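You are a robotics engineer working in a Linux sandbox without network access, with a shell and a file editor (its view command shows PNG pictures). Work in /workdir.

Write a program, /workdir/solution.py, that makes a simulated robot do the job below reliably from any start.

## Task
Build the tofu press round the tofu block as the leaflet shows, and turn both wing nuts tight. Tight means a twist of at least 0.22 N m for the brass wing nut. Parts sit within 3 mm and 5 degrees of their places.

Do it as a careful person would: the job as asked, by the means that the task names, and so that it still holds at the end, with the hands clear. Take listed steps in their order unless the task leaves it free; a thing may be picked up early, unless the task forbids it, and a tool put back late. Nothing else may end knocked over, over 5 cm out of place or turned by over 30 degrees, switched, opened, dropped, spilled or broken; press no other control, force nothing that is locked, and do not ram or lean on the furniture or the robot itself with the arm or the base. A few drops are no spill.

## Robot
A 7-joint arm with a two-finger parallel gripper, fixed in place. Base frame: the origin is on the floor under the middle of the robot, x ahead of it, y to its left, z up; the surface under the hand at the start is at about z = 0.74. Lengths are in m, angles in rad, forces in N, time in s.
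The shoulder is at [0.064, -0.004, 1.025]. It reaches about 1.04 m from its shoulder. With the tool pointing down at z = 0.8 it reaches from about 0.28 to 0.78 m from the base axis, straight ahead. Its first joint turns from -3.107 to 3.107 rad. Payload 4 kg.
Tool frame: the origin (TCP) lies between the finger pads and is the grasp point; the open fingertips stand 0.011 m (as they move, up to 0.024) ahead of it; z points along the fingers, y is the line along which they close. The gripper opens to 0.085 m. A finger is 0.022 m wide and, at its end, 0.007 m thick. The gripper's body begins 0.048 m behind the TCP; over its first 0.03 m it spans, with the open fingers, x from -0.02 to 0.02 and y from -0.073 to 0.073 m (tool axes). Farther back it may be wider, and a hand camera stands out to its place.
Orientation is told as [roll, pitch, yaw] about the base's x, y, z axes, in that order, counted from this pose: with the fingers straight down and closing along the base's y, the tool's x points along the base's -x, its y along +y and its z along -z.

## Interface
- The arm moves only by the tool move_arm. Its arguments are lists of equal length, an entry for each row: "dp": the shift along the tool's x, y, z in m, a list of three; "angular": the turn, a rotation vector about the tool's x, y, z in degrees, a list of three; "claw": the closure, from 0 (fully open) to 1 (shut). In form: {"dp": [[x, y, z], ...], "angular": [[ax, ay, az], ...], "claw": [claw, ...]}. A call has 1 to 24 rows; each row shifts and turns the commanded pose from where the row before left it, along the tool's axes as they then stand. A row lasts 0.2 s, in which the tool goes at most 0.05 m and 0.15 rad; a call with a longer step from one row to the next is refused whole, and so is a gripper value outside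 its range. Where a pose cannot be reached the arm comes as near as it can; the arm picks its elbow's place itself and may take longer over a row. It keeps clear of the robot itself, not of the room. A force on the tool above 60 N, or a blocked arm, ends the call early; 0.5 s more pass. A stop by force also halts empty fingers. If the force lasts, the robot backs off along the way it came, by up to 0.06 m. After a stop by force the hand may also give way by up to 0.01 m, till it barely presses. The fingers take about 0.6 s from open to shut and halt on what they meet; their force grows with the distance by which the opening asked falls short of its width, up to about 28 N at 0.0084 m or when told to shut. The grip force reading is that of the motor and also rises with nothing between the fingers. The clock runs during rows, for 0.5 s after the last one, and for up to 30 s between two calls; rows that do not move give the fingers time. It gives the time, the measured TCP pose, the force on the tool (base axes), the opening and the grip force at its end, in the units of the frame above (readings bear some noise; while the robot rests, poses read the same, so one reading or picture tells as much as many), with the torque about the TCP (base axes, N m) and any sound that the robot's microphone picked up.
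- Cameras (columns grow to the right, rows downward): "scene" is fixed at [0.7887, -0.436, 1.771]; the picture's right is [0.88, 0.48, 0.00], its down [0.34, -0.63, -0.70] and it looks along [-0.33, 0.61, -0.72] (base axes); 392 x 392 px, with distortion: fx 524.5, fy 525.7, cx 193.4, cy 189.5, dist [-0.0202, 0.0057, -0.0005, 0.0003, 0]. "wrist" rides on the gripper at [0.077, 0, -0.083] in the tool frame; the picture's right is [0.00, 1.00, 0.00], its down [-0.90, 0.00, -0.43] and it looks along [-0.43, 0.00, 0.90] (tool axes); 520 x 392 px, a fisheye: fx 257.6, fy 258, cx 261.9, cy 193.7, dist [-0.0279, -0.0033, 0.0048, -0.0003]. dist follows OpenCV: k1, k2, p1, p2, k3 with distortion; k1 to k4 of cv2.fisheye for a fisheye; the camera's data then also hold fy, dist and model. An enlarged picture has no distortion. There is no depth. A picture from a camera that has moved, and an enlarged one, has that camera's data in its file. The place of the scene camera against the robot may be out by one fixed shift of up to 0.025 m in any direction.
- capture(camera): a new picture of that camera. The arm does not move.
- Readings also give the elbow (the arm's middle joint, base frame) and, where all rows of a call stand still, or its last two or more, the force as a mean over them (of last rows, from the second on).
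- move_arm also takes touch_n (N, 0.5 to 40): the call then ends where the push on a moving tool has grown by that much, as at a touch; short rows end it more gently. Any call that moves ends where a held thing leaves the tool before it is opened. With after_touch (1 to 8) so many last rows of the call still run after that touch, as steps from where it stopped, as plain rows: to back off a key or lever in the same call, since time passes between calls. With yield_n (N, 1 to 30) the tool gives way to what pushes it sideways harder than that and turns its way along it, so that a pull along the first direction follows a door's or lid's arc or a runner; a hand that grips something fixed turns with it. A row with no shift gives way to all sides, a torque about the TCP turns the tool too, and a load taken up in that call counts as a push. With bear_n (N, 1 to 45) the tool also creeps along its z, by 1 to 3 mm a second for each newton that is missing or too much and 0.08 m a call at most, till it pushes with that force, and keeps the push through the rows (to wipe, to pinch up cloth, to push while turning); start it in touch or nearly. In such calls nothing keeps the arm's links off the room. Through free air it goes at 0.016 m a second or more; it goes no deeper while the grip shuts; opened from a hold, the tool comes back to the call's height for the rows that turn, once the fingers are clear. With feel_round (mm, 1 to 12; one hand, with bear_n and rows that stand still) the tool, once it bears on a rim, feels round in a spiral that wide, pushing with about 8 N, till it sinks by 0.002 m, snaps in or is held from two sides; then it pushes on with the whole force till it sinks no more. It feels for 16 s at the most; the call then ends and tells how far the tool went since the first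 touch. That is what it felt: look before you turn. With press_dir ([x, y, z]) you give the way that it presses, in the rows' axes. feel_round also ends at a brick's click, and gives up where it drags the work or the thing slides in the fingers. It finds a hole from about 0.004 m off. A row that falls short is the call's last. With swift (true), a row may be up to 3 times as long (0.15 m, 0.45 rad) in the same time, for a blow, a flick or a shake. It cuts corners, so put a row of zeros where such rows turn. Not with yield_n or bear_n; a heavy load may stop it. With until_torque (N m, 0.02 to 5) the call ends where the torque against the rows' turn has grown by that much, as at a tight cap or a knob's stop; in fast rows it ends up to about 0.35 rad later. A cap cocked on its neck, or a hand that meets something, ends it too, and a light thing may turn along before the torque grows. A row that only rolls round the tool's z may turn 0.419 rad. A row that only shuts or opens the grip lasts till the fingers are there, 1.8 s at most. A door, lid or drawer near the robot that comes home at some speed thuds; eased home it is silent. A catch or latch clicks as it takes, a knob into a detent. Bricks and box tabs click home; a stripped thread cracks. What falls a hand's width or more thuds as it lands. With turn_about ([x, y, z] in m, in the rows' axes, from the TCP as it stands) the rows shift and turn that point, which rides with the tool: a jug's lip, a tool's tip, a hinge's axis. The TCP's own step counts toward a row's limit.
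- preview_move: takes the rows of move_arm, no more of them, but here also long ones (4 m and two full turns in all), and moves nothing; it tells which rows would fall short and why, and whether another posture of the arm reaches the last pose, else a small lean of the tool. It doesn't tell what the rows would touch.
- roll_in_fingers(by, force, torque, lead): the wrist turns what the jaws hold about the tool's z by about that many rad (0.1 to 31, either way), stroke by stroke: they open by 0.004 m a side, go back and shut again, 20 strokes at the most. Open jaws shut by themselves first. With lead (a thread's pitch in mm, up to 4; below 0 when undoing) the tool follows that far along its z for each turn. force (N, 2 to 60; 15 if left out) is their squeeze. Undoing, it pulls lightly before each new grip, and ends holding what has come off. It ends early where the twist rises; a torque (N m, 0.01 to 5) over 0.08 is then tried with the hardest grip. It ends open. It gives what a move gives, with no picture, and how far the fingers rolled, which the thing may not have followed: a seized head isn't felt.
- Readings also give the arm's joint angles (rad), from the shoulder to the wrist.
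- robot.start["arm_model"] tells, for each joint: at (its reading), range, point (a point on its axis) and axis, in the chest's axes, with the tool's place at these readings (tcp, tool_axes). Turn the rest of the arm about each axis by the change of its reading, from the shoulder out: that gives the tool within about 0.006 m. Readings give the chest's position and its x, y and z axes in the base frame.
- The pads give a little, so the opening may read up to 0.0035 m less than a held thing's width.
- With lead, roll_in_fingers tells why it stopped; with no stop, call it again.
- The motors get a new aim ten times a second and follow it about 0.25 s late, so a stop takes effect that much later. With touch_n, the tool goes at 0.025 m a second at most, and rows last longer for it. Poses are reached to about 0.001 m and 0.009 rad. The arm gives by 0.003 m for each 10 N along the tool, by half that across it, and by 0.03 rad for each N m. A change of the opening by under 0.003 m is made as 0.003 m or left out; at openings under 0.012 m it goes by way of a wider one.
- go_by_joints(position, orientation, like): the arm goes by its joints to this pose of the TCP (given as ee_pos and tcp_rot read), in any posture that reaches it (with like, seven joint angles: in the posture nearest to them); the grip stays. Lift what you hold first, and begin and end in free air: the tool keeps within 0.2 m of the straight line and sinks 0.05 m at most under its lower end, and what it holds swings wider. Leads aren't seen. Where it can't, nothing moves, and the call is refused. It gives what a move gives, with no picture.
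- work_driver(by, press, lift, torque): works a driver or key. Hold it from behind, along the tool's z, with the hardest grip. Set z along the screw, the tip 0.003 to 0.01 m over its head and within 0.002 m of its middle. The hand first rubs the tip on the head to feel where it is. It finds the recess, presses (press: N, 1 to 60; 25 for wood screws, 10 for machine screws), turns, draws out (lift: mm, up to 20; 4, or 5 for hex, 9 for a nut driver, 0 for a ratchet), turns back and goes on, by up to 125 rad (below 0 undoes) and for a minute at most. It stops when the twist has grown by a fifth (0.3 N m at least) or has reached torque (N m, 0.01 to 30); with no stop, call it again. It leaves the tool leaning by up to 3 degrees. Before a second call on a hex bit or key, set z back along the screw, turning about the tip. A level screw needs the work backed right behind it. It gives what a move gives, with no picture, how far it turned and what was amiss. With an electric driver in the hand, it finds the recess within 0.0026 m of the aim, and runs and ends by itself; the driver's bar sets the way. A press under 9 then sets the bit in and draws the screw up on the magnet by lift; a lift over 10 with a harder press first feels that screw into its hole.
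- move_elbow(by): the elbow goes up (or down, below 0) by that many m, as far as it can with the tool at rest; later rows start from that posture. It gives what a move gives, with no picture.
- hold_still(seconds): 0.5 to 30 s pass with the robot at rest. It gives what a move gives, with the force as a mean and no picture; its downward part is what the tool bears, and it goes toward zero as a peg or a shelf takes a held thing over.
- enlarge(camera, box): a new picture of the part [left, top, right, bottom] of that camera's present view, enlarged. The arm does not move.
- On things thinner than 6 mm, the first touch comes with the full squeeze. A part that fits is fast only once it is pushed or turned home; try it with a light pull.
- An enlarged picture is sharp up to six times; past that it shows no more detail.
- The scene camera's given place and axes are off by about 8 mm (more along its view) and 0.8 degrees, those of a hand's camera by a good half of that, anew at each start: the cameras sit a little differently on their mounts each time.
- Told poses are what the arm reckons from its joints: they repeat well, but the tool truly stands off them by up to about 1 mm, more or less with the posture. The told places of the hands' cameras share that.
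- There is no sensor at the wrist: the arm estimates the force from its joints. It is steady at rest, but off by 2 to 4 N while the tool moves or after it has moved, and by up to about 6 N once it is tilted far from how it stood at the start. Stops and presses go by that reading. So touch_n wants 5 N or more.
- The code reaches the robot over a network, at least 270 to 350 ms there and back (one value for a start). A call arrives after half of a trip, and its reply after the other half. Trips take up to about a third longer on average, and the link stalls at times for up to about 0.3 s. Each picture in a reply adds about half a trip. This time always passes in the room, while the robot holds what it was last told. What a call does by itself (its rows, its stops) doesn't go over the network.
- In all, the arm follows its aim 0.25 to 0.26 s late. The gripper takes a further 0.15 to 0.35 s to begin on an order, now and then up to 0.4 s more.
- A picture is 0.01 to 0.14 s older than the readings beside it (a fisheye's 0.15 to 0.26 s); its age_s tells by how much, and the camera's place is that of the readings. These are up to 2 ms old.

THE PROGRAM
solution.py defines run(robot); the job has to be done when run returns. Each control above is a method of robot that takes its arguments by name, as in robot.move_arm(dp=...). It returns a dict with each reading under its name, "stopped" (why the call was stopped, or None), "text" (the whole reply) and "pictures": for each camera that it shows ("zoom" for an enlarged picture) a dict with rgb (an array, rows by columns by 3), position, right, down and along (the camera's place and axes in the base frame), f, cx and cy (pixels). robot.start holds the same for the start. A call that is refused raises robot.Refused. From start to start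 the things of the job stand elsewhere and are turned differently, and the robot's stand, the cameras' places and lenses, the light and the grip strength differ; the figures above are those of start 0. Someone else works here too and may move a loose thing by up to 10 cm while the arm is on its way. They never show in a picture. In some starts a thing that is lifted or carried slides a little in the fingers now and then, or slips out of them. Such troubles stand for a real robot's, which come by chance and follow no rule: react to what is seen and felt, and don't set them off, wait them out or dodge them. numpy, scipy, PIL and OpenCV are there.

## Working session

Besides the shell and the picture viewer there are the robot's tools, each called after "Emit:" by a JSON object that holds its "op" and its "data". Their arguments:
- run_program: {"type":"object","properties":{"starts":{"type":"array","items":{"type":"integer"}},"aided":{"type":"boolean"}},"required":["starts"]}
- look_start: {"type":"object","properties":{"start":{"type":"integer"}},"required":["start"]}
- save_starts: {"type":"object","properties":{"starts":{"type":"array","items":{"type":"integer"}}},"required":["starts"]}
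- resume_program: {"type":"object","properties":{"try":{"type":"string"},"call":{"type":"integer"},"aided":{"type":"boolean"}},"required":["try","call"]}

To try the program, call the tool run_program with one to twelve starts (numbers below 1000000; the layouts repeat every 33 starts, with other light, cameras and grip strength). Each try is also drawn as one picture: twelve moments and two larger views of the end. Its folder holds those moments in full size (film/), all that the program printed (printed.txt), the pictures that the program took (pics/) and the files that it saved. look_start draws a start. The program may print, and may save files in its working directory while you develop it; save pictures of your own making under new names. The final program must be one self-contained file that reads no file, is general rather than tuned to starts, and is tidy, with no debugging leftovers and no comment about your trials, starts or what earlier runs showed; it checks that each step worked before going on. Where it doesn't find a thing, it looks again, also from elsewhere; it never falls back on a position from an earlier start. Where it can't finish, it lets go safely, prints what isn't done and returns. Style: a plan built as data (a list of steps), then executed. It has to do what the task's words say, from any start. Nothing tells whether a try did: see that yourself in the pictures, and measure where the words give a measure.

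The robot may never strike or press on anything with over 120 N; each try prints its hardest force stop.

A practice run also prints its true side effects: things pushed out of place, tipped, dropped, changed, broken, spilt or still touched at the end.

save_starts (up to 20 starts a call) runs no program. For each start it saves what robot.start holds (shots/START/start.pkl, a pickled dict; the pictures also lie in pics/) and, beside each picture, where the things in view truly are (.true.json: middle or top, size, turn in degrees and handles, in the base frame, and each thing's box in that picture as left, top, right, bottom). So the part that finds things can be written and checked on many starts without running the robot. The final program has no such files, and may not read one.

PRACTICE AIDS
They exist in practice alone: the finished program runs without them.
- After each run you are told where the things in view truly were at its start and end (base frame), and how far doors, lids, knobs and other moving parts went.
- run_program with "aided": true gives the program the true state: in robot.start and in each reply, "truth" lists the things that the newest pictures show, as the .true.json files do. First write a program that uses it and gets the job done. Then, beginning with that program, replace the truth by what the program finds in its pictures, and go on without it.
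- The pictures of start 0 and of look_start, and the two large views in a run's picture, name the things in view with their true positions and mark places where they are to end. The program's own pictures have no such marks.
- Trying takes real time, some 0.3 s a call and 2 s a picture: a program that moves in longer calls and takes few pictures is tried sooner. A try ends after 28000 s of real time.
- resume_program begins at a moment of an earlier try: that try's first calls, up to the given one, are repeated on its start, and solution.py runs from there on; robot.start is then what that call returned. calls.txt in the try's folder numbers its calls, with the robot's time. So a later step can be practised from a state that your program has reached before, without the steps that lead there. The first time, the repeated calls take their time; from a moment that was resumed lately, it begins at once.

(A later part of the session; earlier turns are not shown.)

```bash
cd /workdir; cat src/a_geom.py src/a_kinds.py
```

```text
"""Builds the tofu press as its leaflet shows and turns both wing nuts tight.

Parts are found by colour, then measured by fitting the edges of their shapes to the hand
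camera's pictures. The job is the list PLAN at the end of this file; each step is checked.
"""
import collections
import functools
import itertools
from dataclasses import dataclass

import cv2
import numpy as np
from scipy import ndimage
from scipy.optimize import least_squares
from scipy.spatial import ConvexHull
from scipy.spatial.distance import cdist
from scipy.spatial.transform import Rotation

MM = 1e-3
DEG = np.pi / 180
TABLE_Z = 0.74
WIDEST = 0.0853
UP = np.array([0.0, 0.0, 1.0])


class Trouble(Exception):
    """Something did not go as it should; the step may be tried again."""


# ---------------------------------------------------------------- poses

def pose(shift=(0, 0, 0), turn=(0, 0, 0)):
    """A 4x4 pose from a shift and a rotation vector."""
    T = np.eye(4)
    T[:3, :3] = Rotation.from_rotvec(turn).as_matrix()
    T[:3, 3] = shift
    return T


def shift(x=0.0, y=0.0, z=0.0):
    return pose((x, y, z))


def turn(x=0.0, y=0.0, z=0.0):
    return pose(turn=(x, y, z))


def inv(T):
    out = np.eye(4)
    out[:3, :3] = T[:3, :3].T
    out[:3, 3] = -T[:3, :3].T @ T[:3, 3]
    return out


def apply(T, points):
    return np.asarray(points, float) @ T[:3, :3].T + T[:3, 3]


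def spread(poses, points):
    """The points at each of many poses."""
    return points @ poses[:, :3, :3].transpose(0, 2, 1) + poses[:, None, :3, 3]


def twist(T):
    """Shift and rotation vector of a pose, as six numbers."""
    return np.r_[T[:3, 3], Rotation.from_matrix(T[:3, :3]).as_rotvec()]


def norm(v):
    return np.linalg.norm(v, axis=-1)


def unit(v):
    return v / (norm(v)[..., None] + 1e-12)


def wrap(angle):
    return (angle + np.pi) % (2 * np.pi) - np.pi


def heading(T):
    return np.arctan2(T[1, 0], T[0, 0])


def on_table(x, y, yaw):
    return pose((x, y, TABLE_Z), (0, 0, yaw))


def lifted(T, height):
    return shift(z=height) @ T


SAME = np.eye(4)
DOWN = turn(y=np.pi)
HALF_TURN = turn(z=np.pi)


# ---------------------------------------------------------------- shapes

class Prism:
    """A convex outline drawn out along one axis; a round one shows no edges along its side."""

    def __init__(self, outline, low, high, axis=2, smooth=False):
        outline = np.array(outline, float) * MM
        across = np.eye(3)[[k for k in range(3) if k != axis]]
        along = np.eye(3)[axis]
        ring = outline @ across
        following = np.roll(ring, -1, axis=0)
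        sides = unit(np.cross(following - ring, along))
        sides *= np.sign(((ring - ring.mean(0)) * sides).sum(1))[:, None]
        low, high = along * low * MM, along * high * MM
        self.normals = np.vstack([sides, along, -along])
        self.offsets = np.r_[(sides * ring).sum(1), high @ along, -low @ along]
        self.corners = np.vstack([ring + low, ring + high])
        self.edges = []
        for i in range(len(ring)):
            self.edges += [(ring[i] + high, following[i] + high, sides[i], along, False),
                           (ring[i] + low, following[i] + low, sides[i], -along, False),
                           (ring[i] + low, ring[i] + high, sides[i], sides[i - 1], smooth)]

    def distance(self, points):
        """A lower bound of the distance from the surface, below zero inside."""
        return (points @ self.normals.T - self.offsets).max(-1)

    def hides(self, eye, points, grown=0.0):
        room = self.offsets + grown - self.normals @ eye
        rate = (points - eye) @ self.normals.T
        reach = room / np.where(abs(rate) < 1e-12, 1e-12, rate)
        enter = np.where(rate < 0, reach, 0).max(1)
        leave = np.where(rate >= 0, reach, 1).min(1)
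        return np.maximum(enter, 0) < np.minimum(leave, 1)

    def tops(self, T, spots, grown):
        """The height of its top over each spot when it stands at T; zero beside it."""
        normals = self.normals @ T[:3, :3].T
        room = self.offsets + grown + normals @ T[:3, 3] - spots @ normals[:, :2].T
        heights = room / np.where(abs(normals[:, 2]) < 1e-9, 1e-9, normals[:, 2])
        upward = normals[:, 2] > -1e-9
        top = heights[..., upward].min(-1)
        return np.where(top > heights[..., ~upward].max(-1), top, 0)

    def skin(self, spacing):
        """Points spread over its surface."""
        low, high = self.corners.min(0), self.corners.max(0)
        axes = [np.linspace(a, b, int((b - a) / spacing) + 2) for a, b in zip(low, high)]
        grid = np.stack(np.meshgrid(*axes), -1).reshape(-1, 3)
        edges = [np.linspace(a, b, int(norm(b - a) / spacing) + 2) for a, b, *_ in self.edges]
        return np.vstack([grid[abs(self.distance(grid) + 0.2 * spacing) < 0.21 * spacing]] + edges)


def box(x0, x1, y0, y1, z0, z1):
    return Prism([(x0, y0), (x1, y0), (x1, y1), (x0, y1)], z0, z1)


def circle(x, y, radius, count=32):
    angles = np.arange(count) * 2 * np.pi / count
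    return np.c_[x + radius * np.cos(angles), y + radius * np.sin(angles)]


def rod(x, radius, z0, z1):
    return Prism(circle(x, 0, radius), z0, z1, smooth=True)


class Shape:
    """A union of prisms, given in mm, with points sampled along its outer edges.

    The origin is in the middle of the underside. `holes` are (x, radius, z) of the rims of bores,
    `lines` are the x of lines across the top, and `bevel` is the radius of the rounded edges.
    """

    def __init__(self, prisms, holes=(), lines=(), spacing=3.0, bevel=0.5):
        self.prisms, self.spacing, self.bevel = prisms, spacing * MM, bevel * MM
        corners = np.vstack([p.corners for p in prisms])
        self.low, self.high = corners.min(0), corners.max(0)
        self.middle, self.size = (self.low + self.high) / 2, self.high - self.low
        self.corners = np.array(list(itertools.product(*zip(self.low, self.high))))
        rows = self._samples([edge for p in prisms for edge in p.edges])
        points, first, second = rows[:, :3], rows[:, 6:9], rows[:, 9:12]
        outer = np.ones(len(rows), bool)
        for probe in (first - second, second - first, first + second):
            outer &= self.distance(points + 0.1 * MM * unit(probe)) > 0
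        rims = [(np.r_[x * MM, self.low[1], self.high[2]], np.r_[x * MM, self.high[1:]], UP, UP, False) for x in lines]
        for x, radius, z in holes:
            ring = np.c_[circle(x, 0, radius, 16), np.full(16, z)] * MM
            face = np.array([0, 0, np.sign(z * MM - self.high[2] / 4)])
            rims += [(a, b, face, unit(ring.mean(0) - (a + b) / 2), False)
                     for a, b in zip(ring, np.roll(ring, -1, axis=0))]
        rows = np.vstack([rows[outer]] + ([self._samples(rims)] if rims else []))
        self.points, self.tangents, self.first, self.second = np.split(rows[:, :12], 4, axis=1)
        self.smooth, self.lengths = rows[:, 12] > 0, rows[:, 13]

    def _samples(self, edges):
        rows = []
        for a, b, first, second, smooth in edges:
            length = norm(b - a)
            count = max(1, round(length / self.spacing))
            for t in (np.arange(count) + 0.5) / count:
                rows.append(np.r_[a + t * (b - a), (b - a) / length, first, second, smooth, length / count])
        return np.array(rows)

    def distance(self, points):
        return np.min([p.distance(points) for p in self.prisms], axis=0)

    def hides(self, eye, points, grown=0.0):
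        return np.any([p.hides(eye, points, grown) for p in self.prisms], axis=0)


def mirrored(make):
    return [make(-1), make(1)]


def tofu_block(width):
    return Shape([box(-44, 44, -width / 2, width / 2, 0, 40)], bevel=2.0)


def notched_board(half, notch, solid, prongs):
    """A board with two notches 13 mm wide; `solid` and `prongs` are spans of height."""
    return Shape([box(-half, half, -6, 6, *solid), box(6.5 - notch, notch - 6.5, -6, 6, *prongs)]
                 + mirrored(lambda s: box(s * (notch + 6.5), s * half, -6, 6, *prongs)))


BED_TOP, GROOVE_FLOOR, RECESS_FLOOR, SHOULDER, STUD_TOP, STUD_X = 22, 14, 18, 104, 130.5, 88
WING = [(8, 2.8), (15.7, 6.3), (23, 14.3), (23, 23), (15, 24), (8, 13)]

BED = Shape(
    [box(-105, 105, -62, 62, 0, GROOVE_FLOOR), box(-46.5, 46.5, -26.5, 26.5, GROOVE_FLOOR, RECESS_FLOOR)]
    + mirrored(lambda s: box(-105, 105, s * 42.5, s * 62, GROOVE_FLOOR, BED_TOP))
    + mirrored(lambda s: box(s * 72.5, s * 105, -42.5, 42.5, GROOVE_FLOOR, BED_TOP))
    + mirrored(lambda s: box(s * 46.5, s * 72.5, -29.5, 29.5, GROOVE_FLOOR, BED_TOP))
    + mirrored(lambda s: box(-46.5, 46.5, s * 26.5, s * 29.5, GROOVE_FLOOR, BED_TOP))
    + mirrored(lambda s: rod(s * STUD_X, 7.3, BED_TOP, SHOULDER))
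    + mirrored(lambda s: rod(s * STUD_X, 4, SHOULDER, STUD_TOP - 0.6)), bevel=0.8)
DRAIN = Shape([box(-46, 46, -26, 26, 0, 14)], bevel=0.8,
              lines=[x + side for x in np.linspace(-34, 34, 6) for side in (-1.6, 1.6)])
TOFU = tofu_block(52)
LONG = notched_board(72, 54, (0, 38), (38, 68))
SHORT = notched_board(54, 36, (30, 60), (0, 30))
LID = Shape([box(-46.5, 46.5, -28.5, 28.5, 0, 8), box(-61, 61, -11, 11, 8, 30)])
BAR = Shape([box(-104, 104, -14, 14, 0, 14)], holes=[(s * STUD_X, 4.5, z) for s in (-1, 1) for z in (0, 14)])
NUT = Shape([rod(0, 9, 0, 12.5)] + mirrored(lambda s: Prism([(s * x, z) for x, z in WING], -2.5, 2.5, axis=1)),
            holes=[(0, 4.3, 0), (0, 4.3, 12.5)], spacing=1.5)
DISH = Shape([box(-69, 69, -49, 49, 0, 5)] + mirrored(lambda s: box(-68, 68, s * 49, s * 55, 5, 11))
             + mirrored(lambda s: box(s * 69, s * 75, -48, 48, 5, 11)), bevel=2.0)
RACK = Shape([box(-65, 65, -94, 94, 0, 6)]
             + [box(-65, 65, y + s * 6.5, y + s * 13, 6, 18) for y in (-75, -25, 25, 75) for s in (-1, 1)])
LEAFLET = Shape([Prism([(-97, 0), (97, 0), (97, 265)], -210, 210, axis=0)], spacing=8.0)


def fingertip(opening):
    """How far the fingertips stand ahead of the TCP."""
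    return np.sqrt(0.0571 ** 2 - (opening / 2 - 0.005) ** 2) * 0.94 - 0.0294


class Hand:
    """The fingers, their links, the gripper's body and its cameras, in the tool frame."""

    def __init__(self, opening):
        y, z = opening / 2 / MM, fingertip(opening) / MM
        pad = [(y, z), (y + 7.5, z), (y + 13, z - 14), (y + 14, z - 44), (y, z - 38)]
        link = [(y + 1, z - 38), (y + 28, z - 43), (y + 34, z - 51), (57 + y / 3, -66), (57, -90), (6, -90)]
        self.fingers = (mirrored(lambda s: Prism([(s * a, b) for a, b in pad], -11, 11, axis=0))
                        + mirrored(lambda s: Prism([(s * a, b) for a, b in link], -16, 16, axis=0))
                        + [box(-22, 22, -40, 40, -110, -47)])
        self.prisms = self.fingers + [box(56, 104, -20, 20, -119, -74), box(26, 95, -53, 53, -180, -125),
                                      box(-66, -31, -22, 22, -139, -76), box(-44, 44, -44, 44, -330, -100)]
        self.corners = np.vstack([p.corners for p in self.prisms])
        points = np.vstack([p.skin(10 * MM) for p in self.prisms])
        self.points = points[self.distance(points) > -3 * MM]

    def distance(self, points):
        return np.min([p.distance(points) for p in self.prisms], axis=0)


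@functools.lru_cache(maxsize=None)
def hand_of_width(millimetres):
    return Hand(millimetres * MM)


def hand(opening):
    return hand_of_width(round(min(opening, WIDEST) / MM))


# ---------------------------------------------------------------- the parts and how they can be held

@dataclass(frozen=True, eq=False)
class Grip:
    """The tool's pose on a part, the part's width there, and how ill that grip suits it."""
    tool: np.ndarray
    width: float
    cost: float = 0.0

    def askew(self, angle):
        """The tool's pose if it is tipped sideways about the pads, so that the part must tip to meet them."""
        pads = shift(z=fingertip(self.width) - 5 * MM)
        return self.tool @ pads @ turn(x=angle) @ inv(pads)


def grips_from_above(width, tips, offset=0, lean=0, axes=SAME, cost=0.0):
    """Both grips with the fingertips `tips` mm over the underside, moved and leant towards the camera."""
    return [Grip(side @ axes @ shift(-offset * MM, 0, tips * MM) @ turn(y=-lean * DEG) @ DOWN
                 @ shift(z=-fingertip(width * MM)), width * MM, cost) for side in (SAME, HALF_TURN)]


def grips_all_round(low, high, axis, centre):
    """Grips on two opposite faces of a box (mm), from every side, that have enough of the pads on them."""
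    low, high, centre = np.array(low) * MM, np.array(high) * MM, np.array(centre) * MM
    width, flat = (high - low)[axis], [k for k in range(3) if k != axis]
    axes = (turn(z=np.pi / 2), SAME, turn(x=np.pi / 2))[axis]
    pad = np.array(list(itertools.product(np.arange(-10, 11), [0], np.arange(-35, 0)))) * MM + [0, 0, 0.5 * MM]
    needed = min(150, 0.8 * np.prod((high - low)[flat]) / MM ** 2)
    grips = []
    for angle, side in itertools.product(np.arange(0, 360, 10) * DEG, (SAME, HALF_TURN)):
        frame = pose((low + high) / 2) @ axes @ turn(y=angle) @ side
        reach = (high - low)[flat] @ abs(frame[flat, 2]) / 2
        for depth, aside in itertools.product((8, 11, 15, 20, 27, 36), (-6, 0, 6)):
            tips = frame @ shift(aside * MM, 0, depth * MM - reach)
            points = apply(tips, pad)[:, flat]
            touching = points[((points > low[flat]) & (points < high[flat])).all(1)]
            if len(touching) >= needed:
                cost = 2 * needed / len(touching) + norm(touching.mean(0) - centre[flat]) / (25 * MM)
                grips.append(Grip(tips @ shift(z=-fingertip(width)), width, cost))
    return grips


class GripSet:
    def __init__(self, grips):
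        self.all = grips
        self.tools, self.costs = np.array([g.tool for g in grips]), np.array([g.cost for g in grips])
        self.corners = np.array([hand(g.width).corners for g in grips])


@dataclass(frozen=True, eq=False)
class Kind:
    """A sort of thing: `grips` serve to fit it, `pinches` (boxes and axes) to move or turn it over."""
    name: str
    shape: Shape
    material: str
    count: int = 1
    grips: tuple = ()
    pinches: tuple = ()
    rests: tuple = (SAME,)
    squeeze: float = np.inf
    stand: "Kind" = None

    def fitting(self):
        return GripSet(self.grips)

    def handling(self):
        grips = [g for pinch in self.pinches for g in grips_all_round(*pinch, self.shape.middle / MM)]
        return GripSet(self.grips + [g for g in grips if hand(g.width + 3 * MM).distance(
            apply(inv(g.tool), self.shape.points)).min() > 0])

    def resting(self, rest, x, y, yaw):
        """The pose with its middle over x, y, lying on the table in that way."""
        T = turn(z=yaw) @ rest @ pose(-self.shape.middle)
        return shift(x, y, TABLE_Z - apply(T, self.shape.points)[:, 2].min()) @ T


ON_FACE, ON_END, OVER = turn(x=np.pi / 2), turn(y=np.pi / 2), turn(x=np.pi)
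QUARTER_TURN = turn(z=np.pi / 2)

PRESS_BED = Kind("press bed", BED, "steel")
BOARD_RACK = Kind("rack", RACK, "dark wood")
TOFU_DISH = Kind("dish", DISH, "blue")
LEAFLET_STAND = Kind("leaflet", LEAFLET, "white")
DRAIN_BOARD = Kind("drain board", DRAIN, "red wood", grips=grips_from_above(52, 8, 8, -12),
                   pinches=[((-46, -26, 0), (46, 26, 14), 1)], rests=(SAME, ON_END, OVER))
TOFU_BLOCK = Kind("tofu", TOFU, "white", grips=grips_from_above(52, 7), squeeze=5 * MM,
                  pinches=[((-44, -26, 0), (44, 26, 40), 1)], stand=TOFU_DISH)
LONG_BOARD = Kind("long board", LONG, "pale wood", 2, grips_from_above(12, 60, 9),
                  [((-47, -6, 0), (47, 6, 68), 1), ((-47, -6, 0), (47, 6, 68), 2)],
                  (SAME, ON_END, ON_FACE, OVER), stand=BOARD_RACK)
SHORT_BOARD = Kind("short board", SHORT, "pale wood", 2, grips_from_above(12, 52.5, 15, 12) + grips_from_above(12, 52.5, -15, -12, cost=0.7),
                   [((-54, -6, 30), (54, 6, 60), 1), ((-29, -6, 0), (29, 6, 60), 2)],
                   (SAME, ON_END, ON_FACE, OVER), stand=BOARD_RACK)
PRESS_LID = Kind("lid", LID, "pale wood", grips=grips_from_above(22, 12),
                 pinches=[((-61, -11, 8), (61, 11, 30), 1), ((-46, -28.5, 0), (46, 28.5, 8), 1)])
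CROSS_BAR = Kind("cross bar", BAR, "dark wood", grips=grips_from_above(28, 3),
                 pinches=[((-104, -14, 0), (104, 14, 14), 1)])
WING_NUT = Kind("wing nut", NUT, "brass", 2, [grip for lean in (0, -13, -22) for grip in
                                     grips_from_above(46, 10, 0, lean, QUARTER_TURN, abs(lean) / 15)],
                [((-23, -2.5, 14.3), (23, 2.5, 23), 0)], (ON_FACE, SAME, OVER))
SCENE = (PRESS_BED, LEAFLET_STAND, TOFU_BLOCK, DRAIN_BOARD, CROSS_BAR, PRESS_LID, LONG_BOARD, SHORT_BOARD,
         WING_NUT, BOARD_RACK, TOFU_DISH)


@dataclass(frozen=True, eq=False)
class Seat:
    """A part's place in the bed's frame; it starts to go in `entry` above that."""
    name: str
    kind: Kind
    place: np.ndarray
    entry: float

    @property
    def places(self):
        return [self.place @ turn(z=angle * DEG) for angle in range(0, 360, 30 if self.kind is WING_NUT else 180)]

    @property
    def slack(self):
        return sigmas(2, 2, 7, 8, 8, 180) if self.kind is WING_NUT else sigmas(2.2, 2.2, 2.2, 3.5, 3.5, 3.5)


def misfit(shape, actual, wanted):
    """How far the middle of a shape is from where it should be, and how far it is turned."""
    return twist(inv(wanted @ pose(shape.middle)) @ actual @ pose(shape.middle))


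class Thing:
    """One thing. Its pose is None while unknown, and in the tool frame while it is held."""

    def __init__(self, kind, place=None):
        self.kind, self.name, self.shape, self.pose = kind, kind.name, kind.shape, place
        self.held, self.seat, self.tight = False, None, False

    @property
    def middle(self):
        return apply(self.pose, self.shape.middle)
```

```bash
cd /workdir; cat src/b_vision.py
```

```text
# ---------------------------------------------------------------- pictures and edge fitting

BLOOM, CREASE = 0.5, 0.5


class Camera:
    """The hand camera: its lens, where it is said to sit, and the error found in that."""

    def __init__(self, picture, tool):
        self.lens = picture
        self.mount = inv(tool) @ told_pose(picture)
        self.error = np.eye(4)

    def at(self, tool):
        return tool @ self.mount @ self.error


def told_pose(picture):
    T = np.eye(4)
    axes = np.array([picture["right"], picture["down"], picture["along"]], float).T
    T[:3, :3] = Rotation.from_matrix(axes).as_matrix()
    T[:3, 3] = picture["position"]
    return T


def to_pixels(lens, points):
    """Pixels of points given in the camera's frame."""
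    x, y, z = np.moveaxis(points, -1, 0)
    if lens.get("model") == "fisheye":
        radius = np.hypot(x, y) + 1e-12
        angle = np.minimum(np.arctan2(radius, z), 1.5)
        scale = angle * np.polyval(np.r_[lens["dist"][::-1], 1], angle ** 2) / radius
    else:
        scale = 1 / np.maximum(z, 1e-4)
    return np.stack([lens["f"] * x * scale + lens["cx"], lens.get("fy", lens["f"]) * y * scale + lens["cy"]], -1)


def in_picture(lens, pixels, margin):
    height, width = lens["rgb"].shape[:2]
    inside = ((pixels >= margin) & (pixels <= np.array([width, height]) - 1 - margin)).all(-1)
    if lens.get("model") == "fisheye":
        inside &= norm(pixels - [lens["cx"], lens["cy"]]) < 0.5 * width - margin
    return inside


class View:
    """One picture of the hand camera, with the pose and the opening of the hand."""

    def __init__(self, picture, camera, opening):
        self.lens, self.camera = picture, camera
        self.tool = told_pose(picture) @ inv(camera.mount)
        self.hand = hand(opening).fingers
        self.rgb = cv2.GaussianBlur(picture["rgb"].astype(np.float32), (0, 0), 0.6)
        self.tone = 40 * np.log(self.rgb + 40)

    @property
    def eye(self):
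        return self.camera.at(self.tool)

    def world(self, thing):
        return self.tool @ thing.pose if thing.held else thing.pose

    def pixels(self, points):
        return to_pixels(self.lens, apply(inv(self.eye), points))

    def sample(self, image, pixels):
        flat = pixels.reshape(len(pixels), -1, 2).astype(np.float32)
        values = cv2.remap(image, flat[..., 0], flat[..., 1], cv2.INTER_LINEAR, borderMode=cv2.BORDER_REPLICATE)
        return values.reshape(pixels.shape[:-1] + image.shape[2:])

    def sees(self, points, things=(), margin=4):
        """Which points are in the picture and hidden neither by the hand nor by the things."""
        eye = self.eye[:3, 3]
        seen = in_picture(self.lens, self.pixels(points), margin)
        solids = [(self.tool, prism, 1.5 * MM) for prism in self.hand]
        solids += [(self.world(t), t.shape, 0.0) for t in things if t.pose is not None]
        for T, solid, grown in solids:
            back = inv(T)
            seen[seen] = ~solid.hides(apply(back, eye), apply(back, points[seen]), grown)
        return seen


class Edges:
    """The visible edge points of a thing in a view, and the contrast across each of them."""
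    STEP = 0.5

    def __init__(self, view, thing, things, reach):
        shape, T, eye = thing.shape, view.world(thing), view.eye
        sight = unit(apply(inv(T), eye[:3, 3]) - shape.points)
        a, b = (shape.first * sight).sum(1), (shape.second * sight).sum(1)
        outline = a * b < 0
        corner = unit(shape.first + shape.second)
        grazing = unit(np.cross(shape.tangents, sight))
        grazing *= np.sign((grazing * corner).sum(1))[:, None]
        bevel = np.where(shape.smooth, 0, shape.bevel)[:, None]
        local = shape.points + bevel * (np.where(outline[:, None], grazing, corner) - np.sqrt(2) * corner)
        keep = np.where(shape.smooth, outline, np.maximum(a, b) > 0.02)
        keep &= abs((shape.tangents * sight).sum(1)) < 0.97
        keep[keep] = view.sees(apply(T, shape.points[keep] + 0.15 * MM * corner[keep]), things)
        self.view, self.thing, self.count = view, thing, int(keep.sum())
        if not self.count:
            return
        local, self.outline, self.lengths = local[keep], outline[keep], shape.lengths[keep]
        points = apply(T, local)
        self.at = view.pixels(points)
        slope = np.stack([(view.pixels(points + 1e-5 * axis) - self.at) / 1e-5 for axis in np.eye(3)], -1)
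        along = unit(np.einsum("nij,nj->ni", slope, shape.tangents[keep] @ T[:3, :3].T))
        self.across = np.c_[-along[:, 1], along[:, 0]]
        push = np.einsum("ni,nij->nj", self.across, slope)
        self.scale = norm(push)
        own, seen = push @ T[:3, :3], push @ eye[:3, :3]
        self.by_thing = np.c_[own, np.cross(local - shape.middle, own)]
        self.by_bloom = np.sign((own * grazing[keep]).sum(1)) * self.outline
        self.by_camera = -np.c_[seen, np.cross(apply(inv(eye), points), seen)]
        span = int(np.clip(reach * np.median(self.scale), 3, 70) / self.STEP)
        self.offsets = np.arange(-span, span + 1) * self.STEP
        steps = np.arange(-span - 2, span + 3) * self.STEP
        width = np.clip(self.lengths * self.scale / 2, 1, 5)[:, None, None, None]
        grid = (self.at[:, None, None] + steps[None, :, None, None] * self.across[:, None, None]
                + np.linspace(-1, 1, 5)[None, None, :, None] * width * along[:, None, None])
        profile = view.sample(view.tone, grid).mean(2)
        self.contrast = norm(profile[:, 4:] - profile[:, :-4])

    def peaks(self, reach):
        """For each point the offset in pixels of the likeliest edge nearby, and its contrast."""
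        c = self.contrast
        near = np.exp(-0.5 * (self.offsets[1:-1] / np.maximum(reach * self.scale, 1.5)[:, None] / 0.6) ** 2)
        crest = (c[:, 1:-1] >= c[:, :-2]) & (c[:, 1:-1] > c[:, 2:])
        rows, best = np.arange(len(c)), np.argmax(crest * np.sqrt(c[:, 1:-1]) * near, axis=1) + 1
        left, top, right = c[rows, best - 1], c[rows, best], c[rows, best + 1]
        fine = np.clip(0.5 * (left - right) / np.minimum(left - 2 * top + right, -1e-6), -0.5, 0.5)
        return self.offsets[best] + fine * self.STEP, top * crest[rows, best - 1]

    def support(self, moves):
        """How much contrast lies under the edges after each of these small moves of the thing."""
        strength = self.contrast / (self.contrast + 6)
        strength = (strength - strength.mean(1, keepdims=True)) * self.lengths[:, None]
        index = np.rint((moves @ self.by_thing.T - self.offsets[0]) / self.STEP).astype(int)
        return strength[np.arange(self.count), np.clip(index, 0, len(self.offsets) - 1)].sum(1)


def nudge(thing, move):
    """Moves a thing by a small twist about its middle, in its own axes."""
    middle = pose(thing.shape.middle)
    thing.pose = thing.pose @ middle @ pose(move[:3], move[3:]) @ inv(middle)


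def visible_edges(views, thing, things, reach):
    edges = [Edges(view, thing, things, reach) for view in views]
    return [e for e in edges if e.count]


def sweep(views, thing, things, directions):
    """Tries a grid of moves along the given twists (each at full range) and takes the best."""
    directions = np.array(directions, float)
    reach = norm(directions[:, :3]).max() + norm(directions[:, 3:]).max() * norm(thing.shape.size) / 3
    edges = visible_edges(views, thing, things, 1.3 * reach)
    if not edges:
        return
    steps = np.linspace(-1, 1, 17)
    moves = np.array(list(itertools.product(steps, repeat=len(directions)))) @ directions
    for e in edges:
        blur = reach / 16 * np.median(e.scale) / e.STEP
        e.contrast = ndimage.maximum_filter1d(e.contrast, 2 * int(blur / 2) + 1, axis=1)
    nudge(thing, moves[np.argmax(sum(e.support(moves) for e in edges))])


def fit(views, free, things, camera_sigma=None, reaches=(2, 1.2, 0.8, 0.6, 0.5)):
    """Refines poses so that the things' edges lie on those in the pictures.

    `free` maps each thing to how far it may be off, as six sigmas in its own axes. With
    `camera_sigma` the camera's error is refined too. Returns, for each thing, the share of its
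    visible outline that was found and the length of that outline.
    """
    own = [np.r_[sigma, BLOOM] for sigma in free.values()]
    sigmas = np.concatenate(own + ([camera_sigma] if camera_sigma is not None else []))
    moved = np.zeros(len(sigmas))
    for reach in np.array(reaches) * MM:
        rows, misses, weights, noises, found = [], [], [], [], {}
        for k, thing in enumerate(free):
            hit = total = 0.0
            for e in visible_edges(views, thing, things, 1.5 * reach):
                miss, contrast = e.peaks(reach)
                noise = np.hypot(0.3, 0.12 * MM * e.scale)
                row = np.zeros((e.count, len(sigmas)))
                row[:, 7 * k:7 * k + 7] = np.c_[e.by_thing, e.by_bloom]
                if camera_sigma is not None:
                    row[:, -6:] = e.by_camera
                miss = miss - e.by_bloom * moved[7 * k + 6]
                trust = contrast ** 2 / (contrast ** 2 + 16) * np.where(e.outline, 1, CREASE)
                rows.append(row)
                misses.append(miss)
                weights.append(trust * e.lengths / (15 * MM) / noise ** 2)
                noises.append(np.maximum(1.5 * noise, 0.3 * reach * e.scale))
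                hit += e.lengths[e.outline & (contrast > 2) & (abs(miss) < 3 * noise)].sum()
                total += e.lengths[e.outline].sum()
            found[thing] = (hit / max(total, 1e-9), total)
        if not rows:
            break
        rows, misses, weights, noises = map(np.concatenate, (rows, misses, weights, noises))
        step = np.zeros(len(sigmas))
        for _ in range(8):
            w = weights / (1 + ((misses - rows @ step) / noises) ** 2) ** 2
            step = np.linalg.solve(rows.T @ (rows * w[:, None]) + np.diag(sigmas ** -2.0),
                                   rows.T @ (w * misses) - moved / sigmas ** 2)
        moved += step
        for k, thing in enumerate(free):
            nudge(thing, step[7 * k:7 * k + 6])
        if camera_sigma is not None:
            views[0].camera.error = views[0].camera.error @ pose(step[-6:-3], step[-3:])
    fit.bloom = moved[6::7]
    return found


def sigmas(x, y, z, roll, pitch, yaw):
    """Six uncertainties, given in mm and degrees."""
    return np.r_[np.array([x, y, z]) * MM, np.array([roll, pitch, yaw]) * DEG]


def in_plane(normal, sliding, leaving, spinning, tipping):
    """Uncertainties (mm, degrees) of a thing that can slide and spin on a plane with this normal."""
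    along = abs(normal) > 0.7
    return sigmas(*np.where(along, leaving, sliding), *np.where(along, spinning, tipping))


def track(views, thing, things, distance, angle):
    """Follows a thing that may have slid on the table or between the pads; tells how well it fits."""
    first, normal, second = thing.pose[:3, :3] if thing.held else thing.pose[[0, 2, 1], :3]
    sigma = in_plane(normal, 4, 0.3, 5, 0.3)
    zero, results, before = np.zeros(3), [], thing.pose
    for far in (False, True):
        thing.pose = before
        if far:
            sweep(views, thing, things, [np.r_[first * distance, zero], np.r_[second * distance, zero],
                                         np.r_[zero, normal * angle]])
        results.append((fit(views, {thing: sigma}, things)[thing][0] - 0.02 * far, thing.pose))
    share, thing.pose = max(results, key=lambda result: result[0])
    return share
```

```bash
cd /workdir; cat src/c_find.py src/d_arm.py
```

```text
# ---------------------------------------------------------------- finding things

# Brightness, redness and yellowness against the table's, in shade and in light.
MATERIALS = {
    "table": ((-0.35, 0.02, 0.03), (0.2, -0.02, -0.03)),
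    "steel": ((-0.5, -0.08, -0.08), (0.1, -0.1, -0.12)),
    "white": ((0.3, -0.13, -0.13), (0.85, -0.17, -0.16)),
    "blue": ((-0.6, -0.25, -0.3), (0.1, -0.45, -0.5)),
    "brass": ((-0.3, 0.07, 0.35), (-0.5, 0.16, 0.95)),
    "pale wood": ((-0.4, 0.05, 0.19), (0.7, -0.08, 0.02)),
    "red wood": ((-0.35, 0.25, 0.16), (0.0, 0.22, 0.12)),
    "dark wood": ((-0.3, 0.13, 0.04), (-1.6, 0.1, 0.07)),
}
CAMERA_PLAY = sigmas(5, 5, 5, 0.5, 0.5, 0.5)
FOUND = 0.6
TINT_SPREAD = np.array([0.2, 0.035, 0.05], np.float32)


def tints(rgb):
    light = np.log(rgb + 12)
    return np.stack([light.mean(-1), light[..., 0] - light[..., 1], light[..., 1] - light[..., 2]], -1)


def square(middle, half, count):
    """A grid of points on the table."""
    steps = np.linspace(-half, half, count)
    x, y = np.meshgrid(middle[0] + steps, middle[1] + steps, indexing="ij")
    return np.stack([x, y, np.full_like(x, TABLE_Z)], -1)


def table_tint(samples, guess):
    """The middle of the samples that have about the guessed hue."""
    for _ in range(3):
        alike = norm((samples - guess)[:, 1:]) < 0.045
        guess = np.median(samples[alike], axis=0) if alike.any() else guess
    return guess


class Relief:
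    """A map of the heights of the things on the table, each grown by a margin."""
    CELL, HALF = 2.5 * MM, 1.25

    def __init__(self, things, margin=4 * MM):
        self.spots = square((0, 0), self.HALF, round(2 * self.HALF / self.CELL) + 1)[..., :2]
        self.heights = np.full(self.spots.shape[:2], TABLE_Z)
        for thing in things:
            if thing.pose is not None and not thing.held:
                corners = apply(thing.pose, thing.shape.corners)
                low, high = self.cells(np.array([corners.min(0) - 3 * margin, corners.max(0) + 3 * margin]))
                area = np.s_[low[0]:high[0] + 1, low[1]:high[1] + 1]
                tops = [prism.tops(thing.pose, self.spots[area], margin) for prism in thing.shape.prisms]
                self.heights[area] = np.max(tops + [self.heights[area]], axis=0)

    def cells(self, points):
        return np.clip(np.rint((points[..., :2] + self.HALF) / self.CELL).astype(int), 0, len(self.heights) - 1)

    def under(self, points):
        cells = self.cells(points)
        return self.heights[cells[..., 0], cells[..., 1]]

    def clears(self, points):
        return (points[..., 2] > self.under(points) - 1e-4).all(-1)

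    def free_spots(self, middle, rim, count=12):
        """The roomiest places inside the rim and within easy reach of the arm, with their room."""
        spots = self.spots[::4, ::4]
        room = ndimage.distance_transform_edt(self.heights[::4, ::4] <= TABLE_Z) * 4 * self.CELL
        room *= (abs(norm(spots - middle) - 0.48) < 0.14) & (inside(rim, spots) > 0)
        while count and room.max() > 0.035:
            best = np.unravel_index(np.argmax(room), room.shape)
            yield spots[best], room[best]
            room[norm(spots - spots[best]) < 0.06] = 0
            count -= 1


def inside(rim, points):
    """How far points lie inside a convex rim, seen from above."""
    return -(points[..., :2] @ rim[:, :2].T + rim[:, 2]).max(-1)


class Overhead:
    """A view thrown onto the table top, with the materials and the edges in it marked."""
    SIZE = 440

    def __init__(self, view, table, load=None):
        self.view, self.eye = view, view.eye[:3, 3]
        axis, lens = view.eye[:3, 2], view.lens
        distance = (TABLE_Z - self.eye[2]) / axis[2]
        half = distance * min(0.6 * lens["rgb"].shape[1] / lens["f"], 1)
        spots = square(self.eye + distance * axis, half, self.SIZE)
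        self.corner, self.cell = spots[0, 0, :2], 2 * half / (self.SIZE - 1)
        self.seen = view.sees(spots.reshape(-1, 3), [load] if load else []).reshape(spots.shape[:2])
        self.seen &= unit(self.eye - spots)[..., 2] > 0.55
        self.seen[[0, -1]] = self.seen[:, [0, -1]] = False
        pixels = view.pixels(spots)
        tint = tints(view.sample(view.rgb, pixels))
        tint = (tint - table_tint(tint[self.seen][::7], table).astype(np.float32)) / TINT_SPREAD
        likeness = {}
        for name, ends in MATERIALS.items():
            shade, light = np.array(ends, np.float32) / TINT_SPREAD
            along = np.clip((tint - shade) @ (light - shade) / norm(light - shade) ** 2, 0, 1)
            likeness[name] = (2 + ((tint - shade - along[..., None] * (light - shade)) ** 2).sum(-1)) ** -3
        total = sum(likeness.values()) + 20 ** -3
        self.materials = {name: (value / total * self.seen).astype(np.float16) for name, value in likeness.items()}
        tone = view.sample(view.tone, pixels)
        dx, dy = np.gradient(tone, axis=(0, 1))
        power = (dx ** 2 + dy ** 2).sum(-1)
        crest = (power / (ndimage.maximum_filter(power, 3) + 1e-6)) ** 3 * self.seen / (power + 1.5)
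        self.edges = np.dstack([(dy ** 2 - dx ** 2).sum(-1) * crest, -2 * (dx * dy).sum(-1) * crest])

    def shadow(self, points):
        """Where in the grid the rays through these points meet the table."""
        stretch = (self.eye[2] - TABLE_Z) / np.maximum(self.eye[2] - points[..., 2:], 0.02)
        return (self.eye[:2] - self.corner + (points[..., :2] - self.eye[:2]) * stretch) / self.cell

    def pick(self, image, points):
        cells = np.clip(self.shadow(points) + 0.5, 0, self.SIZE - 1).astype(int)
        return image[cells[..., 0], cells[..., 1]]

    def evidence(self, kind, known, blur):
        """Maps of what is seen, of the kind's material and of the way that edges run.

        Known things count less; a thing that is not a part lies under them, so they hide it.
        """
        novel = np.ones(self.seen.shape, np.float32)
        for thing in known:
            for prism in thing.shape.prisms:
                corners = self.shadow(apply(thing.pose, prism.corners))[:, ::-1]
                cv2.fillConvexPoly(novel, cv2.convexHull(np.rint(corners).astype(np.int32)),
                                   0.6 if kind.grips and thing.kind is not LEAFLET_STAND else 0)
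        sigma, seen = max(blur / self.cell, 0.8), self.seen & (novel > 0)
        colour = cv2.GaussianBlur(self.materials[kind.material] * novel, (0, 0), sigma)
        edges = cv2.GaussianBlur(self.edges, (0, 0), sigma) * 1.6 * sigma
        edges *= (novel / np.maximum(norm(edges), 1))[..., None]
        return np.dstack([seen, colour * seen, edges])


def table_rim(overheads):
    """The table top's outline, as the lines that bound it."""
    spots = square((0, 0), 1.1, 221)
    seen = sum(o.pick(o.seen, spots).astype(int) for o in overheads)
    table = sum(o.pick(o.materials["table"], spots) for o in overheads)
    patches, _ = ndimage.label(ndimage.binary_opening(table > np.maximum(0.6 * seen, 1.1), iterations=2))
    sizes = np.bincount(patches[patches > 0], minlength=2)
    if sizes.max() < 300:
        raise Trouble("the table cannot be made out")
    return ConvexHull(spots[(sizes > 0.1 * sizes.max())[patches]][:, :2]).equations


class Search:
    """Guesses many poses for a thing, rests them on what is known, and improves the best of them."""

    def __init__(self, kind, overheads, things, random, habit):
        self.kind, self.overheads, self.random, self.habit = kind, overheads, random, habit
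        self.known = [t for t in things if t.pose is not None and not t.held]
        self.relief = Relief(self.known if kind.grips else [], 0)
        self.relief.heights = ndimage.minimum_filter(self.relief.heights, 3)
        if any(t.kind is kind.stand and t.pose is None for t in things):
            self.relief.heights = np.maximum(self.relief.heights, TABLE_Z + kind.stand.shape.prisms[0].corners[-1, 2])
        shape = kind.shape
        core = random.uniform(shape.low, shape.high, (3000, 3))
        self.core = core[shape.distance(core) < -MM][:40]
        self.marks = random.choice(len(shape.points), 150, replace=False, p=shape.lengths / shape.lengths.sum())
        self.grain = np.clip(norm(shape.size) / 30, 3 * MM, 7 * MM)

    def focus(self, blur):
        self.maps = [o.evidence(self.kind, self.known, blur) for o in self.overheads]

    def rested(self, poses):
        points = spread(poses, self.kind.shape.points[self.marks])
        poses[:, 2, 3] += (self.relief.under(points) - points[..., 2]).max(1)
        return poses

    def scores(self, poses, count=150):
        shape, marks = self.kind.shape, self.marks[:count]
        points, core = spread(poses, shape.points[marks]), spread(poses, self.core[:count // 3])
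        tangents = spread(poses, shape.tangents[marks]) - poses[:, None, :3, 3]
        sums = np.zeros((4, len(poses)))
        for overhead, maps in zip(self.overheads, self.maps):
            colour = overhead.pick(maps, core)
            rows = colour[..., 0].any(1)
            eyes = np.einsum("ni,nij->nj", overhead.eye - poses[rows, :3, 3], poses[rows, :3, :3])
            a, b = (eyes @ n[marks].T - (n * shape.points)[marks].sum(1) for n in (shape.first, shape.second))
            edge, away = overhead.pick(maps, points[rows]), points[rows] - overhead.eye
            x, y = np.moveaxis(tangents[rows, :, :2] - away[..., :2] * tangents[rows, :, 2:] / away[..., 2:], -1, 0)
            outline, crease = edge[..., 0] * (a * b < 0), edge[..., 0] * ((a > 0) & (b > 0) & ~shape.smooth[marks])
            agreement = (edge[..., 2] * (x * x - y * y) + edge[..., 3] * 2 * x * y) / (x * x + y * y + 0.05)
            sums[:2] += colour[..., 1].mean(1), colour[..., 0].mean(1)
            sums[2:, rows] += ((outline + CREASE * crease) * agreement).mean(1), outline.mean(1)
        usual = poses[:, 2, :3] @ self.kind.rests[0][2, :3] > 0.98
        return 0.6 * sums[0] / (sums[1] + 0.3) + sums[2] / (sums[3] + 0.15) + self.habit * usual

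    def guesses(self, spots, count, tumbled):
        """Poses that cover places where the thing's material is seen from several sides."""
        rise = self.random.uniform(0, min(self.kind.shape.size[2], 0.04), len(spots))
        seeds = np.c_[spots[:, :2], self.relief.under(spots) + rise]
        seen, colour = sum(o.pick(maps, seeds)[:, :2] for o, maps in zip(self.overheads, self.maps)).T
        chance = (colour / (seen + 0.5)).astype(float) ** 4 * (seeds[:, 2] < TABLE_Z + 0.17) + 1e-12
        seeds = seeds[self.random.choice(len(seeds), count, p=chance / chance.sum())]
        poses = np.array(self.kind.rests)[self.random.integers(len(self.kind.rests), size=count)]
        if tumbled:
            poses[:, :3, :3] = Rotation.from_quat(self.random.normal(size=(count, 4))).as_matrix()
        poses = self.turned(poses, self.random.uniform(-np.pi, np.pi, (count, 1)) * [0, 0, 1])
        anchors = self.core[self.random.integers(len(self.core), size=count)]
        poses[:, :3, 3] = seeds - np.einsum("nij,nj->ni", poses[:, :3, :3], anchors)
        return self.rested(poses)

    def turned(self, poses, turns):
        """The poses, each turned about the thing's middle."""
        moved = poses.copy()
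        moved[:, :3, :3] = Rotation.from_rotvec(turns).as_matrix() @ poses[:, :3, :3]
        moved[:, :3, 3] += (poses - moved)[:, :3, :3] @ self.kind.shape.middle
        return moved

    def fittest(self, poses, scores, count, crowding):
        """The best poses, though not too many that are alike."""
        order = np.argsort(-scores)[:5 * count]
        x, z = poses[order, :3, 0], poses[order, :3, 2]
        traits = np.c_[spread(poses[order], self.kind.shape.middle[None])[:, 0] / (3 * self.grain),
                       1.5 * z, 2 * (x[:, :, None] * x[:, None]).reshape(-1, 9)]
        rivals = np.tril(cdist(traits, traits) < 1, -1).sum(1)
        return poses[order[np.argsort(crowding * np.sqrt(rivals) - scores[order])[:count]]]

    def best(self, spots, tumbled):
        """A few different poses that fit well."""
        self.focus(self.grain)
        poses = self.guesses(spots, 12000 if tumbled else 5000, tumbled)
        scores = np.concatenate([self.scores(part, 60) for part in np.array_split(poses, 6)])
        for keep, stride in ((250, 1.5), (80, 0.8), (30, 0.4), (15, 0.2)):
            poses = self.fittest(poses, scores, keep, 0.06)
            self.focus(min(stride, 1) * self.grain)
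            scores, broods = self.scores(poses), 600 // keep
            for _ in range(8 if tumbled else 4):
                steps = self.random.normal(size=(keep * broods, 5)) * self.random.random((keep * broods, 5))
                steps *= 2 * stride * self.grain
                turns = steps[:, 2:] * [2 * tumbled, 2 * tumbled, 1] * 3 / norm(self.kind.shape.size)
                young = self.turned(np.repeat(poses, broods, axis=0), turns)
                young[:, :2, 3] += steps[:, :2]
                fitness = self.scores(self.rested(young)).reshape(keep, broods)
                better = fitness.max(1) > scores
                poses[better] = young.reshape(keep, broods, 4, 4)[better, fitness.argmax(1)[better]]
                scores = np.maximum(scores, fitness.max(1))
        return self.fittest(poses, scores, 4, 1)


def locate(thing, overheads, things, spots, random, tumbled=False, hints=()):
    """Gives a thing the pose that fits the views best; tells the share of its outline found there."""
    thing.pose = None
    search, views = Search(thing.kind, overheads, things, random, 0.02 if tumbled else 0.1), [o.view for o in overheads]
    guesses = [(T, bool(thing.kind.grips)) for T in hints] + [(T, False) for T in search.best(spots, False)]
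    if tumbled and thing.kind.grips:
        guesses += [(T, True) for T in search.best(spots, True)]
    results = []
    for thing.pose, free in guesses:
        play = sigmas(3, 3, 3, 5, 5, 5) if free else in_plane(thing.pose[2, :3], 3, 0.5, 3, 0.3)
        share = fit(views, {thing: play}, things, reaches=(4, 3, 2, 1.2, 0.8))[thing][0]
        results.append((share + search.scores(thing.pose[None])[0] - 0.04 * free, thing.pose))
        note("    cand", thing.name, free, results[-1][0], share, tw(thing.pose))
    merit, thing.pose = max(results, key=lambda result: result[0])
    return merit


def calibrate(views, thing, things):
    """Finds the camera's error from views of one thing from several sides."""
    camera, guess, sightings = views[0].camera, thing.pose, []
    for view in views:
        thing.pose = guess
        if view.sees(apply(guess, thing.shape.points)).mean() < 0.8:
            continue
        sweep([view], thing, things, [sigmas(14, 0, 0, 0, 0, 0), sigmas(0, 14, 0, 0, 0, 0), sigmas(0, 0, 0, 0, 0, 3)])
        share = fit([view], {thing: sigmas(5, 5, 5, 0.5, 0.5, 2)}, things, reaches=(5, 4, 3, 2, 1.2, 0.8))[thing][0]
        note("  sighting", share, tw(inv(guess) @ thing.pose))
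        if share > 0.4:
            sightings.append((view.tool @ camera.mount, inv(view.eye) @ thing.pose))
    if len(sightings) < 4:
        raise Trouble(f"the {thing.name} cannot be made out")

    def poses(x):
        return pose(x[:3], x[3:6]), on_table(*guess[:2, 3] + x[6:8], heading(guess) + x[8])

    def misses(x):
        error, place = poses(x)
        corners = thing.shape.corners[::2]
        gaps = [apply(eye @ error @ seen, corners) - apply(place, corners) for eye, seen in sightings]
        return np.r_[np.ravel(gaps) / MM, x[:6] / CAMERA_PLAY]

    camera.error, thing.pose = poses(least_squares(misses, np.zeros(9), loss="soft_l1", x_scale=MM).x)
    note("  coarse", tw(camera.error))
    for reaches in ((3, 2, 1.5, 1), (2, 1.2, 0.8, 0.6, 0.5)):
        share = fit(views, {thing: sigmas(2, 2, 0.1, 0.03, 0.03, 1)}, things, CAMERA_PLAY, reaches)[thing][0]
    note("  fine", tw(camera.error), share)
    if share < FOUND:
        raise Trouble("the hand camera's error cannot be measured")


# ---------------------------------------------------------------- the arm

class Kinematics:
    """The arm with its elbow up, as two links and a ball wrist."""

    def __init__(self, start):
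        model = start["arm_model"]
        points, axes = np.array(model["point"]), np.array(model["axis"])
        self.limits = np.array(model["range"])
        self.shoulder = np.array(start["chest position"]) + [*points[0, :2], points[1, 2]]
        self.upper = abs((points[3] - points[1]) @ axes[2])
        self.fore = abs((points[5] - points[3]) @ axes[4])
        self.hand = abs((np.array(model["tcp"]) - points[5]) @ axes[6])
        self.near, self.far = self.span(self.limits[3, 1] - 0.06), self.span(0.25)

    def span(self, elbow):
        return np.sqrt(self.upper ** 2 + self.fore ** 2 + 2 * self.upper * self.fore * np.cos(elbow))

    def wrist(self, tool):
        return tool[..., :3, 3] - self.hand * tool[..., :3, 2] - self.shoulder

    def joints(self, tool):
        """The joint angles for one tool pose or many; they are NaN where it is out of reach."""
        wrist = self.wrist(tool)
        span = np.clip(norm(wrist), self.near, self.far)
        elbow = np.arccos((span ** 2 - self.upper ** 2 - self.fore ** 2) / (2 * self.upper * self.fore))
        swing = np.arctan2(wrist[..., 1], wrist[..., 0])
        lean = np.arctan2(norm(wrist[..., :2]), wrist[..., 2]) - np.arcsin(self.fore * np.sin(elbow) / span)
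        side = np.stack([-np.sin(swing), np.cos(swing), 0 * swing], -1)
        along = np.stack([np.sin(lean + elbow) * np.cos(swing), np.sin(lean + elbow) * np.sin(swing),
                          np.cos(lean + elbow)], -1)
        R = np.stack([np.cross(side, along), side, along], -2) @ tool[..., :3, :3]
        way = np.where(R[..., 0, 2] > -0.18 * abs(R[..., 1, 2]), 1, -1)
        q = np.stack([swing, lean, 0 * swing, elbow, -np.arctan2(way * R[..., 1, 2], way * R[..., 0, 2]),
                      way * np.arccos(np.clip(R[..., 2, 2], -1, 1)),
                      np.arctan2(way * R[..., 2, 1], way * R[..., 2, 0])], -1)
        free = ((q > self.limits[:, 0] + 0.05) & (q < self.limits[:, 1] - 0.05)).all(-1)
        free &= (abs(norm(wrist) - span) < 1e-6) & (abs(q[..., 6]) < self.limits[6, 1] - 0.15)
        return np.where(free[..., None], q, np.nan)

    def reaches(self, tool):
        return np.isfinite(self.joints(tool)[..., 0])

    def tool(self, q):
        elbow = pose(self.shoulder) @ turn(z=q[0]) @ turn(y=q[1]) @ shift(z=self.upper) @ turn(y=q[3])
        return (elbow @ shift(z=self.fore) @ turn(z=-q[4]) @ turn(y=q[5]) @ turn(z=np.pi - q[6])
                @ shift(z=self.hand))

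    def within_reach(self, tool, radius=np.inf):
        """The pose, moved level towards or away from the shoulder as far as the arm needs."""
        wrist = self.wrist(tool)
        out = norm(wrist[..., :2])
        least, most = (np.sqrt(np.maximum(span ** 2 - wrist[..., 2] ** 2, 0.03)) for span in (self.near, self.far))
        moved = tool.copy()
        moved[..., :2, 3] += unit(wrist[..., :2]) * (np.clip(np.minimum(out, radius), least, most) - out)[..., None]
        return moved

    def tipped(self, tool, pivot, angle):
        """The pose, tipped about a point so that the wrist comes nearer to the shoulder."""
        axis = unit(np.cross(pivot - self.shoulder, UP))
        return shift(*pivot) @ turn(*axis * angle) @ shift(*-pivot) @ tool


def between(a, b, count):
    """Poses on the straight way from a to b, without a itself."""
    move = twist(inv(a) @ b)
    return [a @ pose(move[:3] * t, move[3:] * t) for t in np.arange(1, count + 1) / count]


def row_count(a, b, step, angle):
    move = twist(inv(a) @ b)
    return max(1, int(np.ceil(max(norm(move[:3]) / step, norm(move[3:]) / angle))))


class Arm:
    """Moves and readings. Rows count from the commanded pose, `aim`, which the tool keeps near."""
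    PLAY = np.r_[np.full(3, 0.5 * MM), np.full(3, 0.25 * DEG)]
    STILL = np.zeros(6)

    def __init__(self, robot):
        self.robot, self.kin, self.claw, self.dropped = robot, Kinematics(robot.start), 0.0, False
        self.read(robot.start)
        self.aim = self.tool

    def read(self, reply):
        self.tool = pose(reply["ee_pos"], Rotation.from_euler("xyz", reply["tcp_rot"]).as_rotvec()) @ DOWN
        self.opening, self.angles = reply["opening"], np.array(reply["joint angles"])
        self.force = np.array(reply.get("mean force", reply["wrist_force"]))
        self.torque = np.array(reply["wrist_torque"])
        self.stopped = reply["stopped"]
        self.dropped |= "left the tool" in (self.stopped or "")

    def send(self, rows, **options):
        """Runs rows given as twists; False if they were stopped early."""
        for part in np.array_split(np.array(rows), -(-len(rows) // 24)):
            self.read(self.robot.move_arm(dp=part[:, :3].tolist(), angular=(part[:, 3:] / DEG).tolist(),
                                          claw=[self.claw] * len(part), **options))
            if self.stopped:
                self.aim = self.tool
                return False
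            for row in part:
                self.aim = self.aim @ pose(row[:3], row[3:])
        if not options:
            ahead = np.clip(twist(inv(self.tool) @ self.aim), -self.PLAY, self.PLAY)
            self.aim = self.tool @ pose(ahead[:3], ahead[3:])
        return True

    def follow(self, poses, step=0.03, angle=7 * DEG, **options):
        way = [self.aim]
        for goal in poses:
            way += between(way[-1], goal, row_count(way[-1], goal, step, angle))
        return self.send([twist(inv(a) @ b) for a, b in zip(way, way[1:])] + [self.STILL] * 2, **options)

    def rest(self, seconds=0.5):
        self.read(self.robot.hold_still(seconds=seconds))

    def grip(self, opening):
        self.claw = float(np.clip(1 - opening / WIDEST, 0, 1))
        self.send([self.STILL])
        self.dropped = False

    def take_posture(self, goal):
        """Goes to a pose in free air by the joints, ending with the elbow up."""
        try:
            self.read(self.robot.go_by_joints(
                position=goal[:3, 3].tolist(), like=self.kin.joints(goal).tolist(),
                orientation=Rotation.from_matrix((goal @ DOWN)[:3, :3]).as_euler("xyz").tolist()))
        except self.robot.Refused:
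            return False
        self.aim = self.tool if self.stopped else goal
        return True
```

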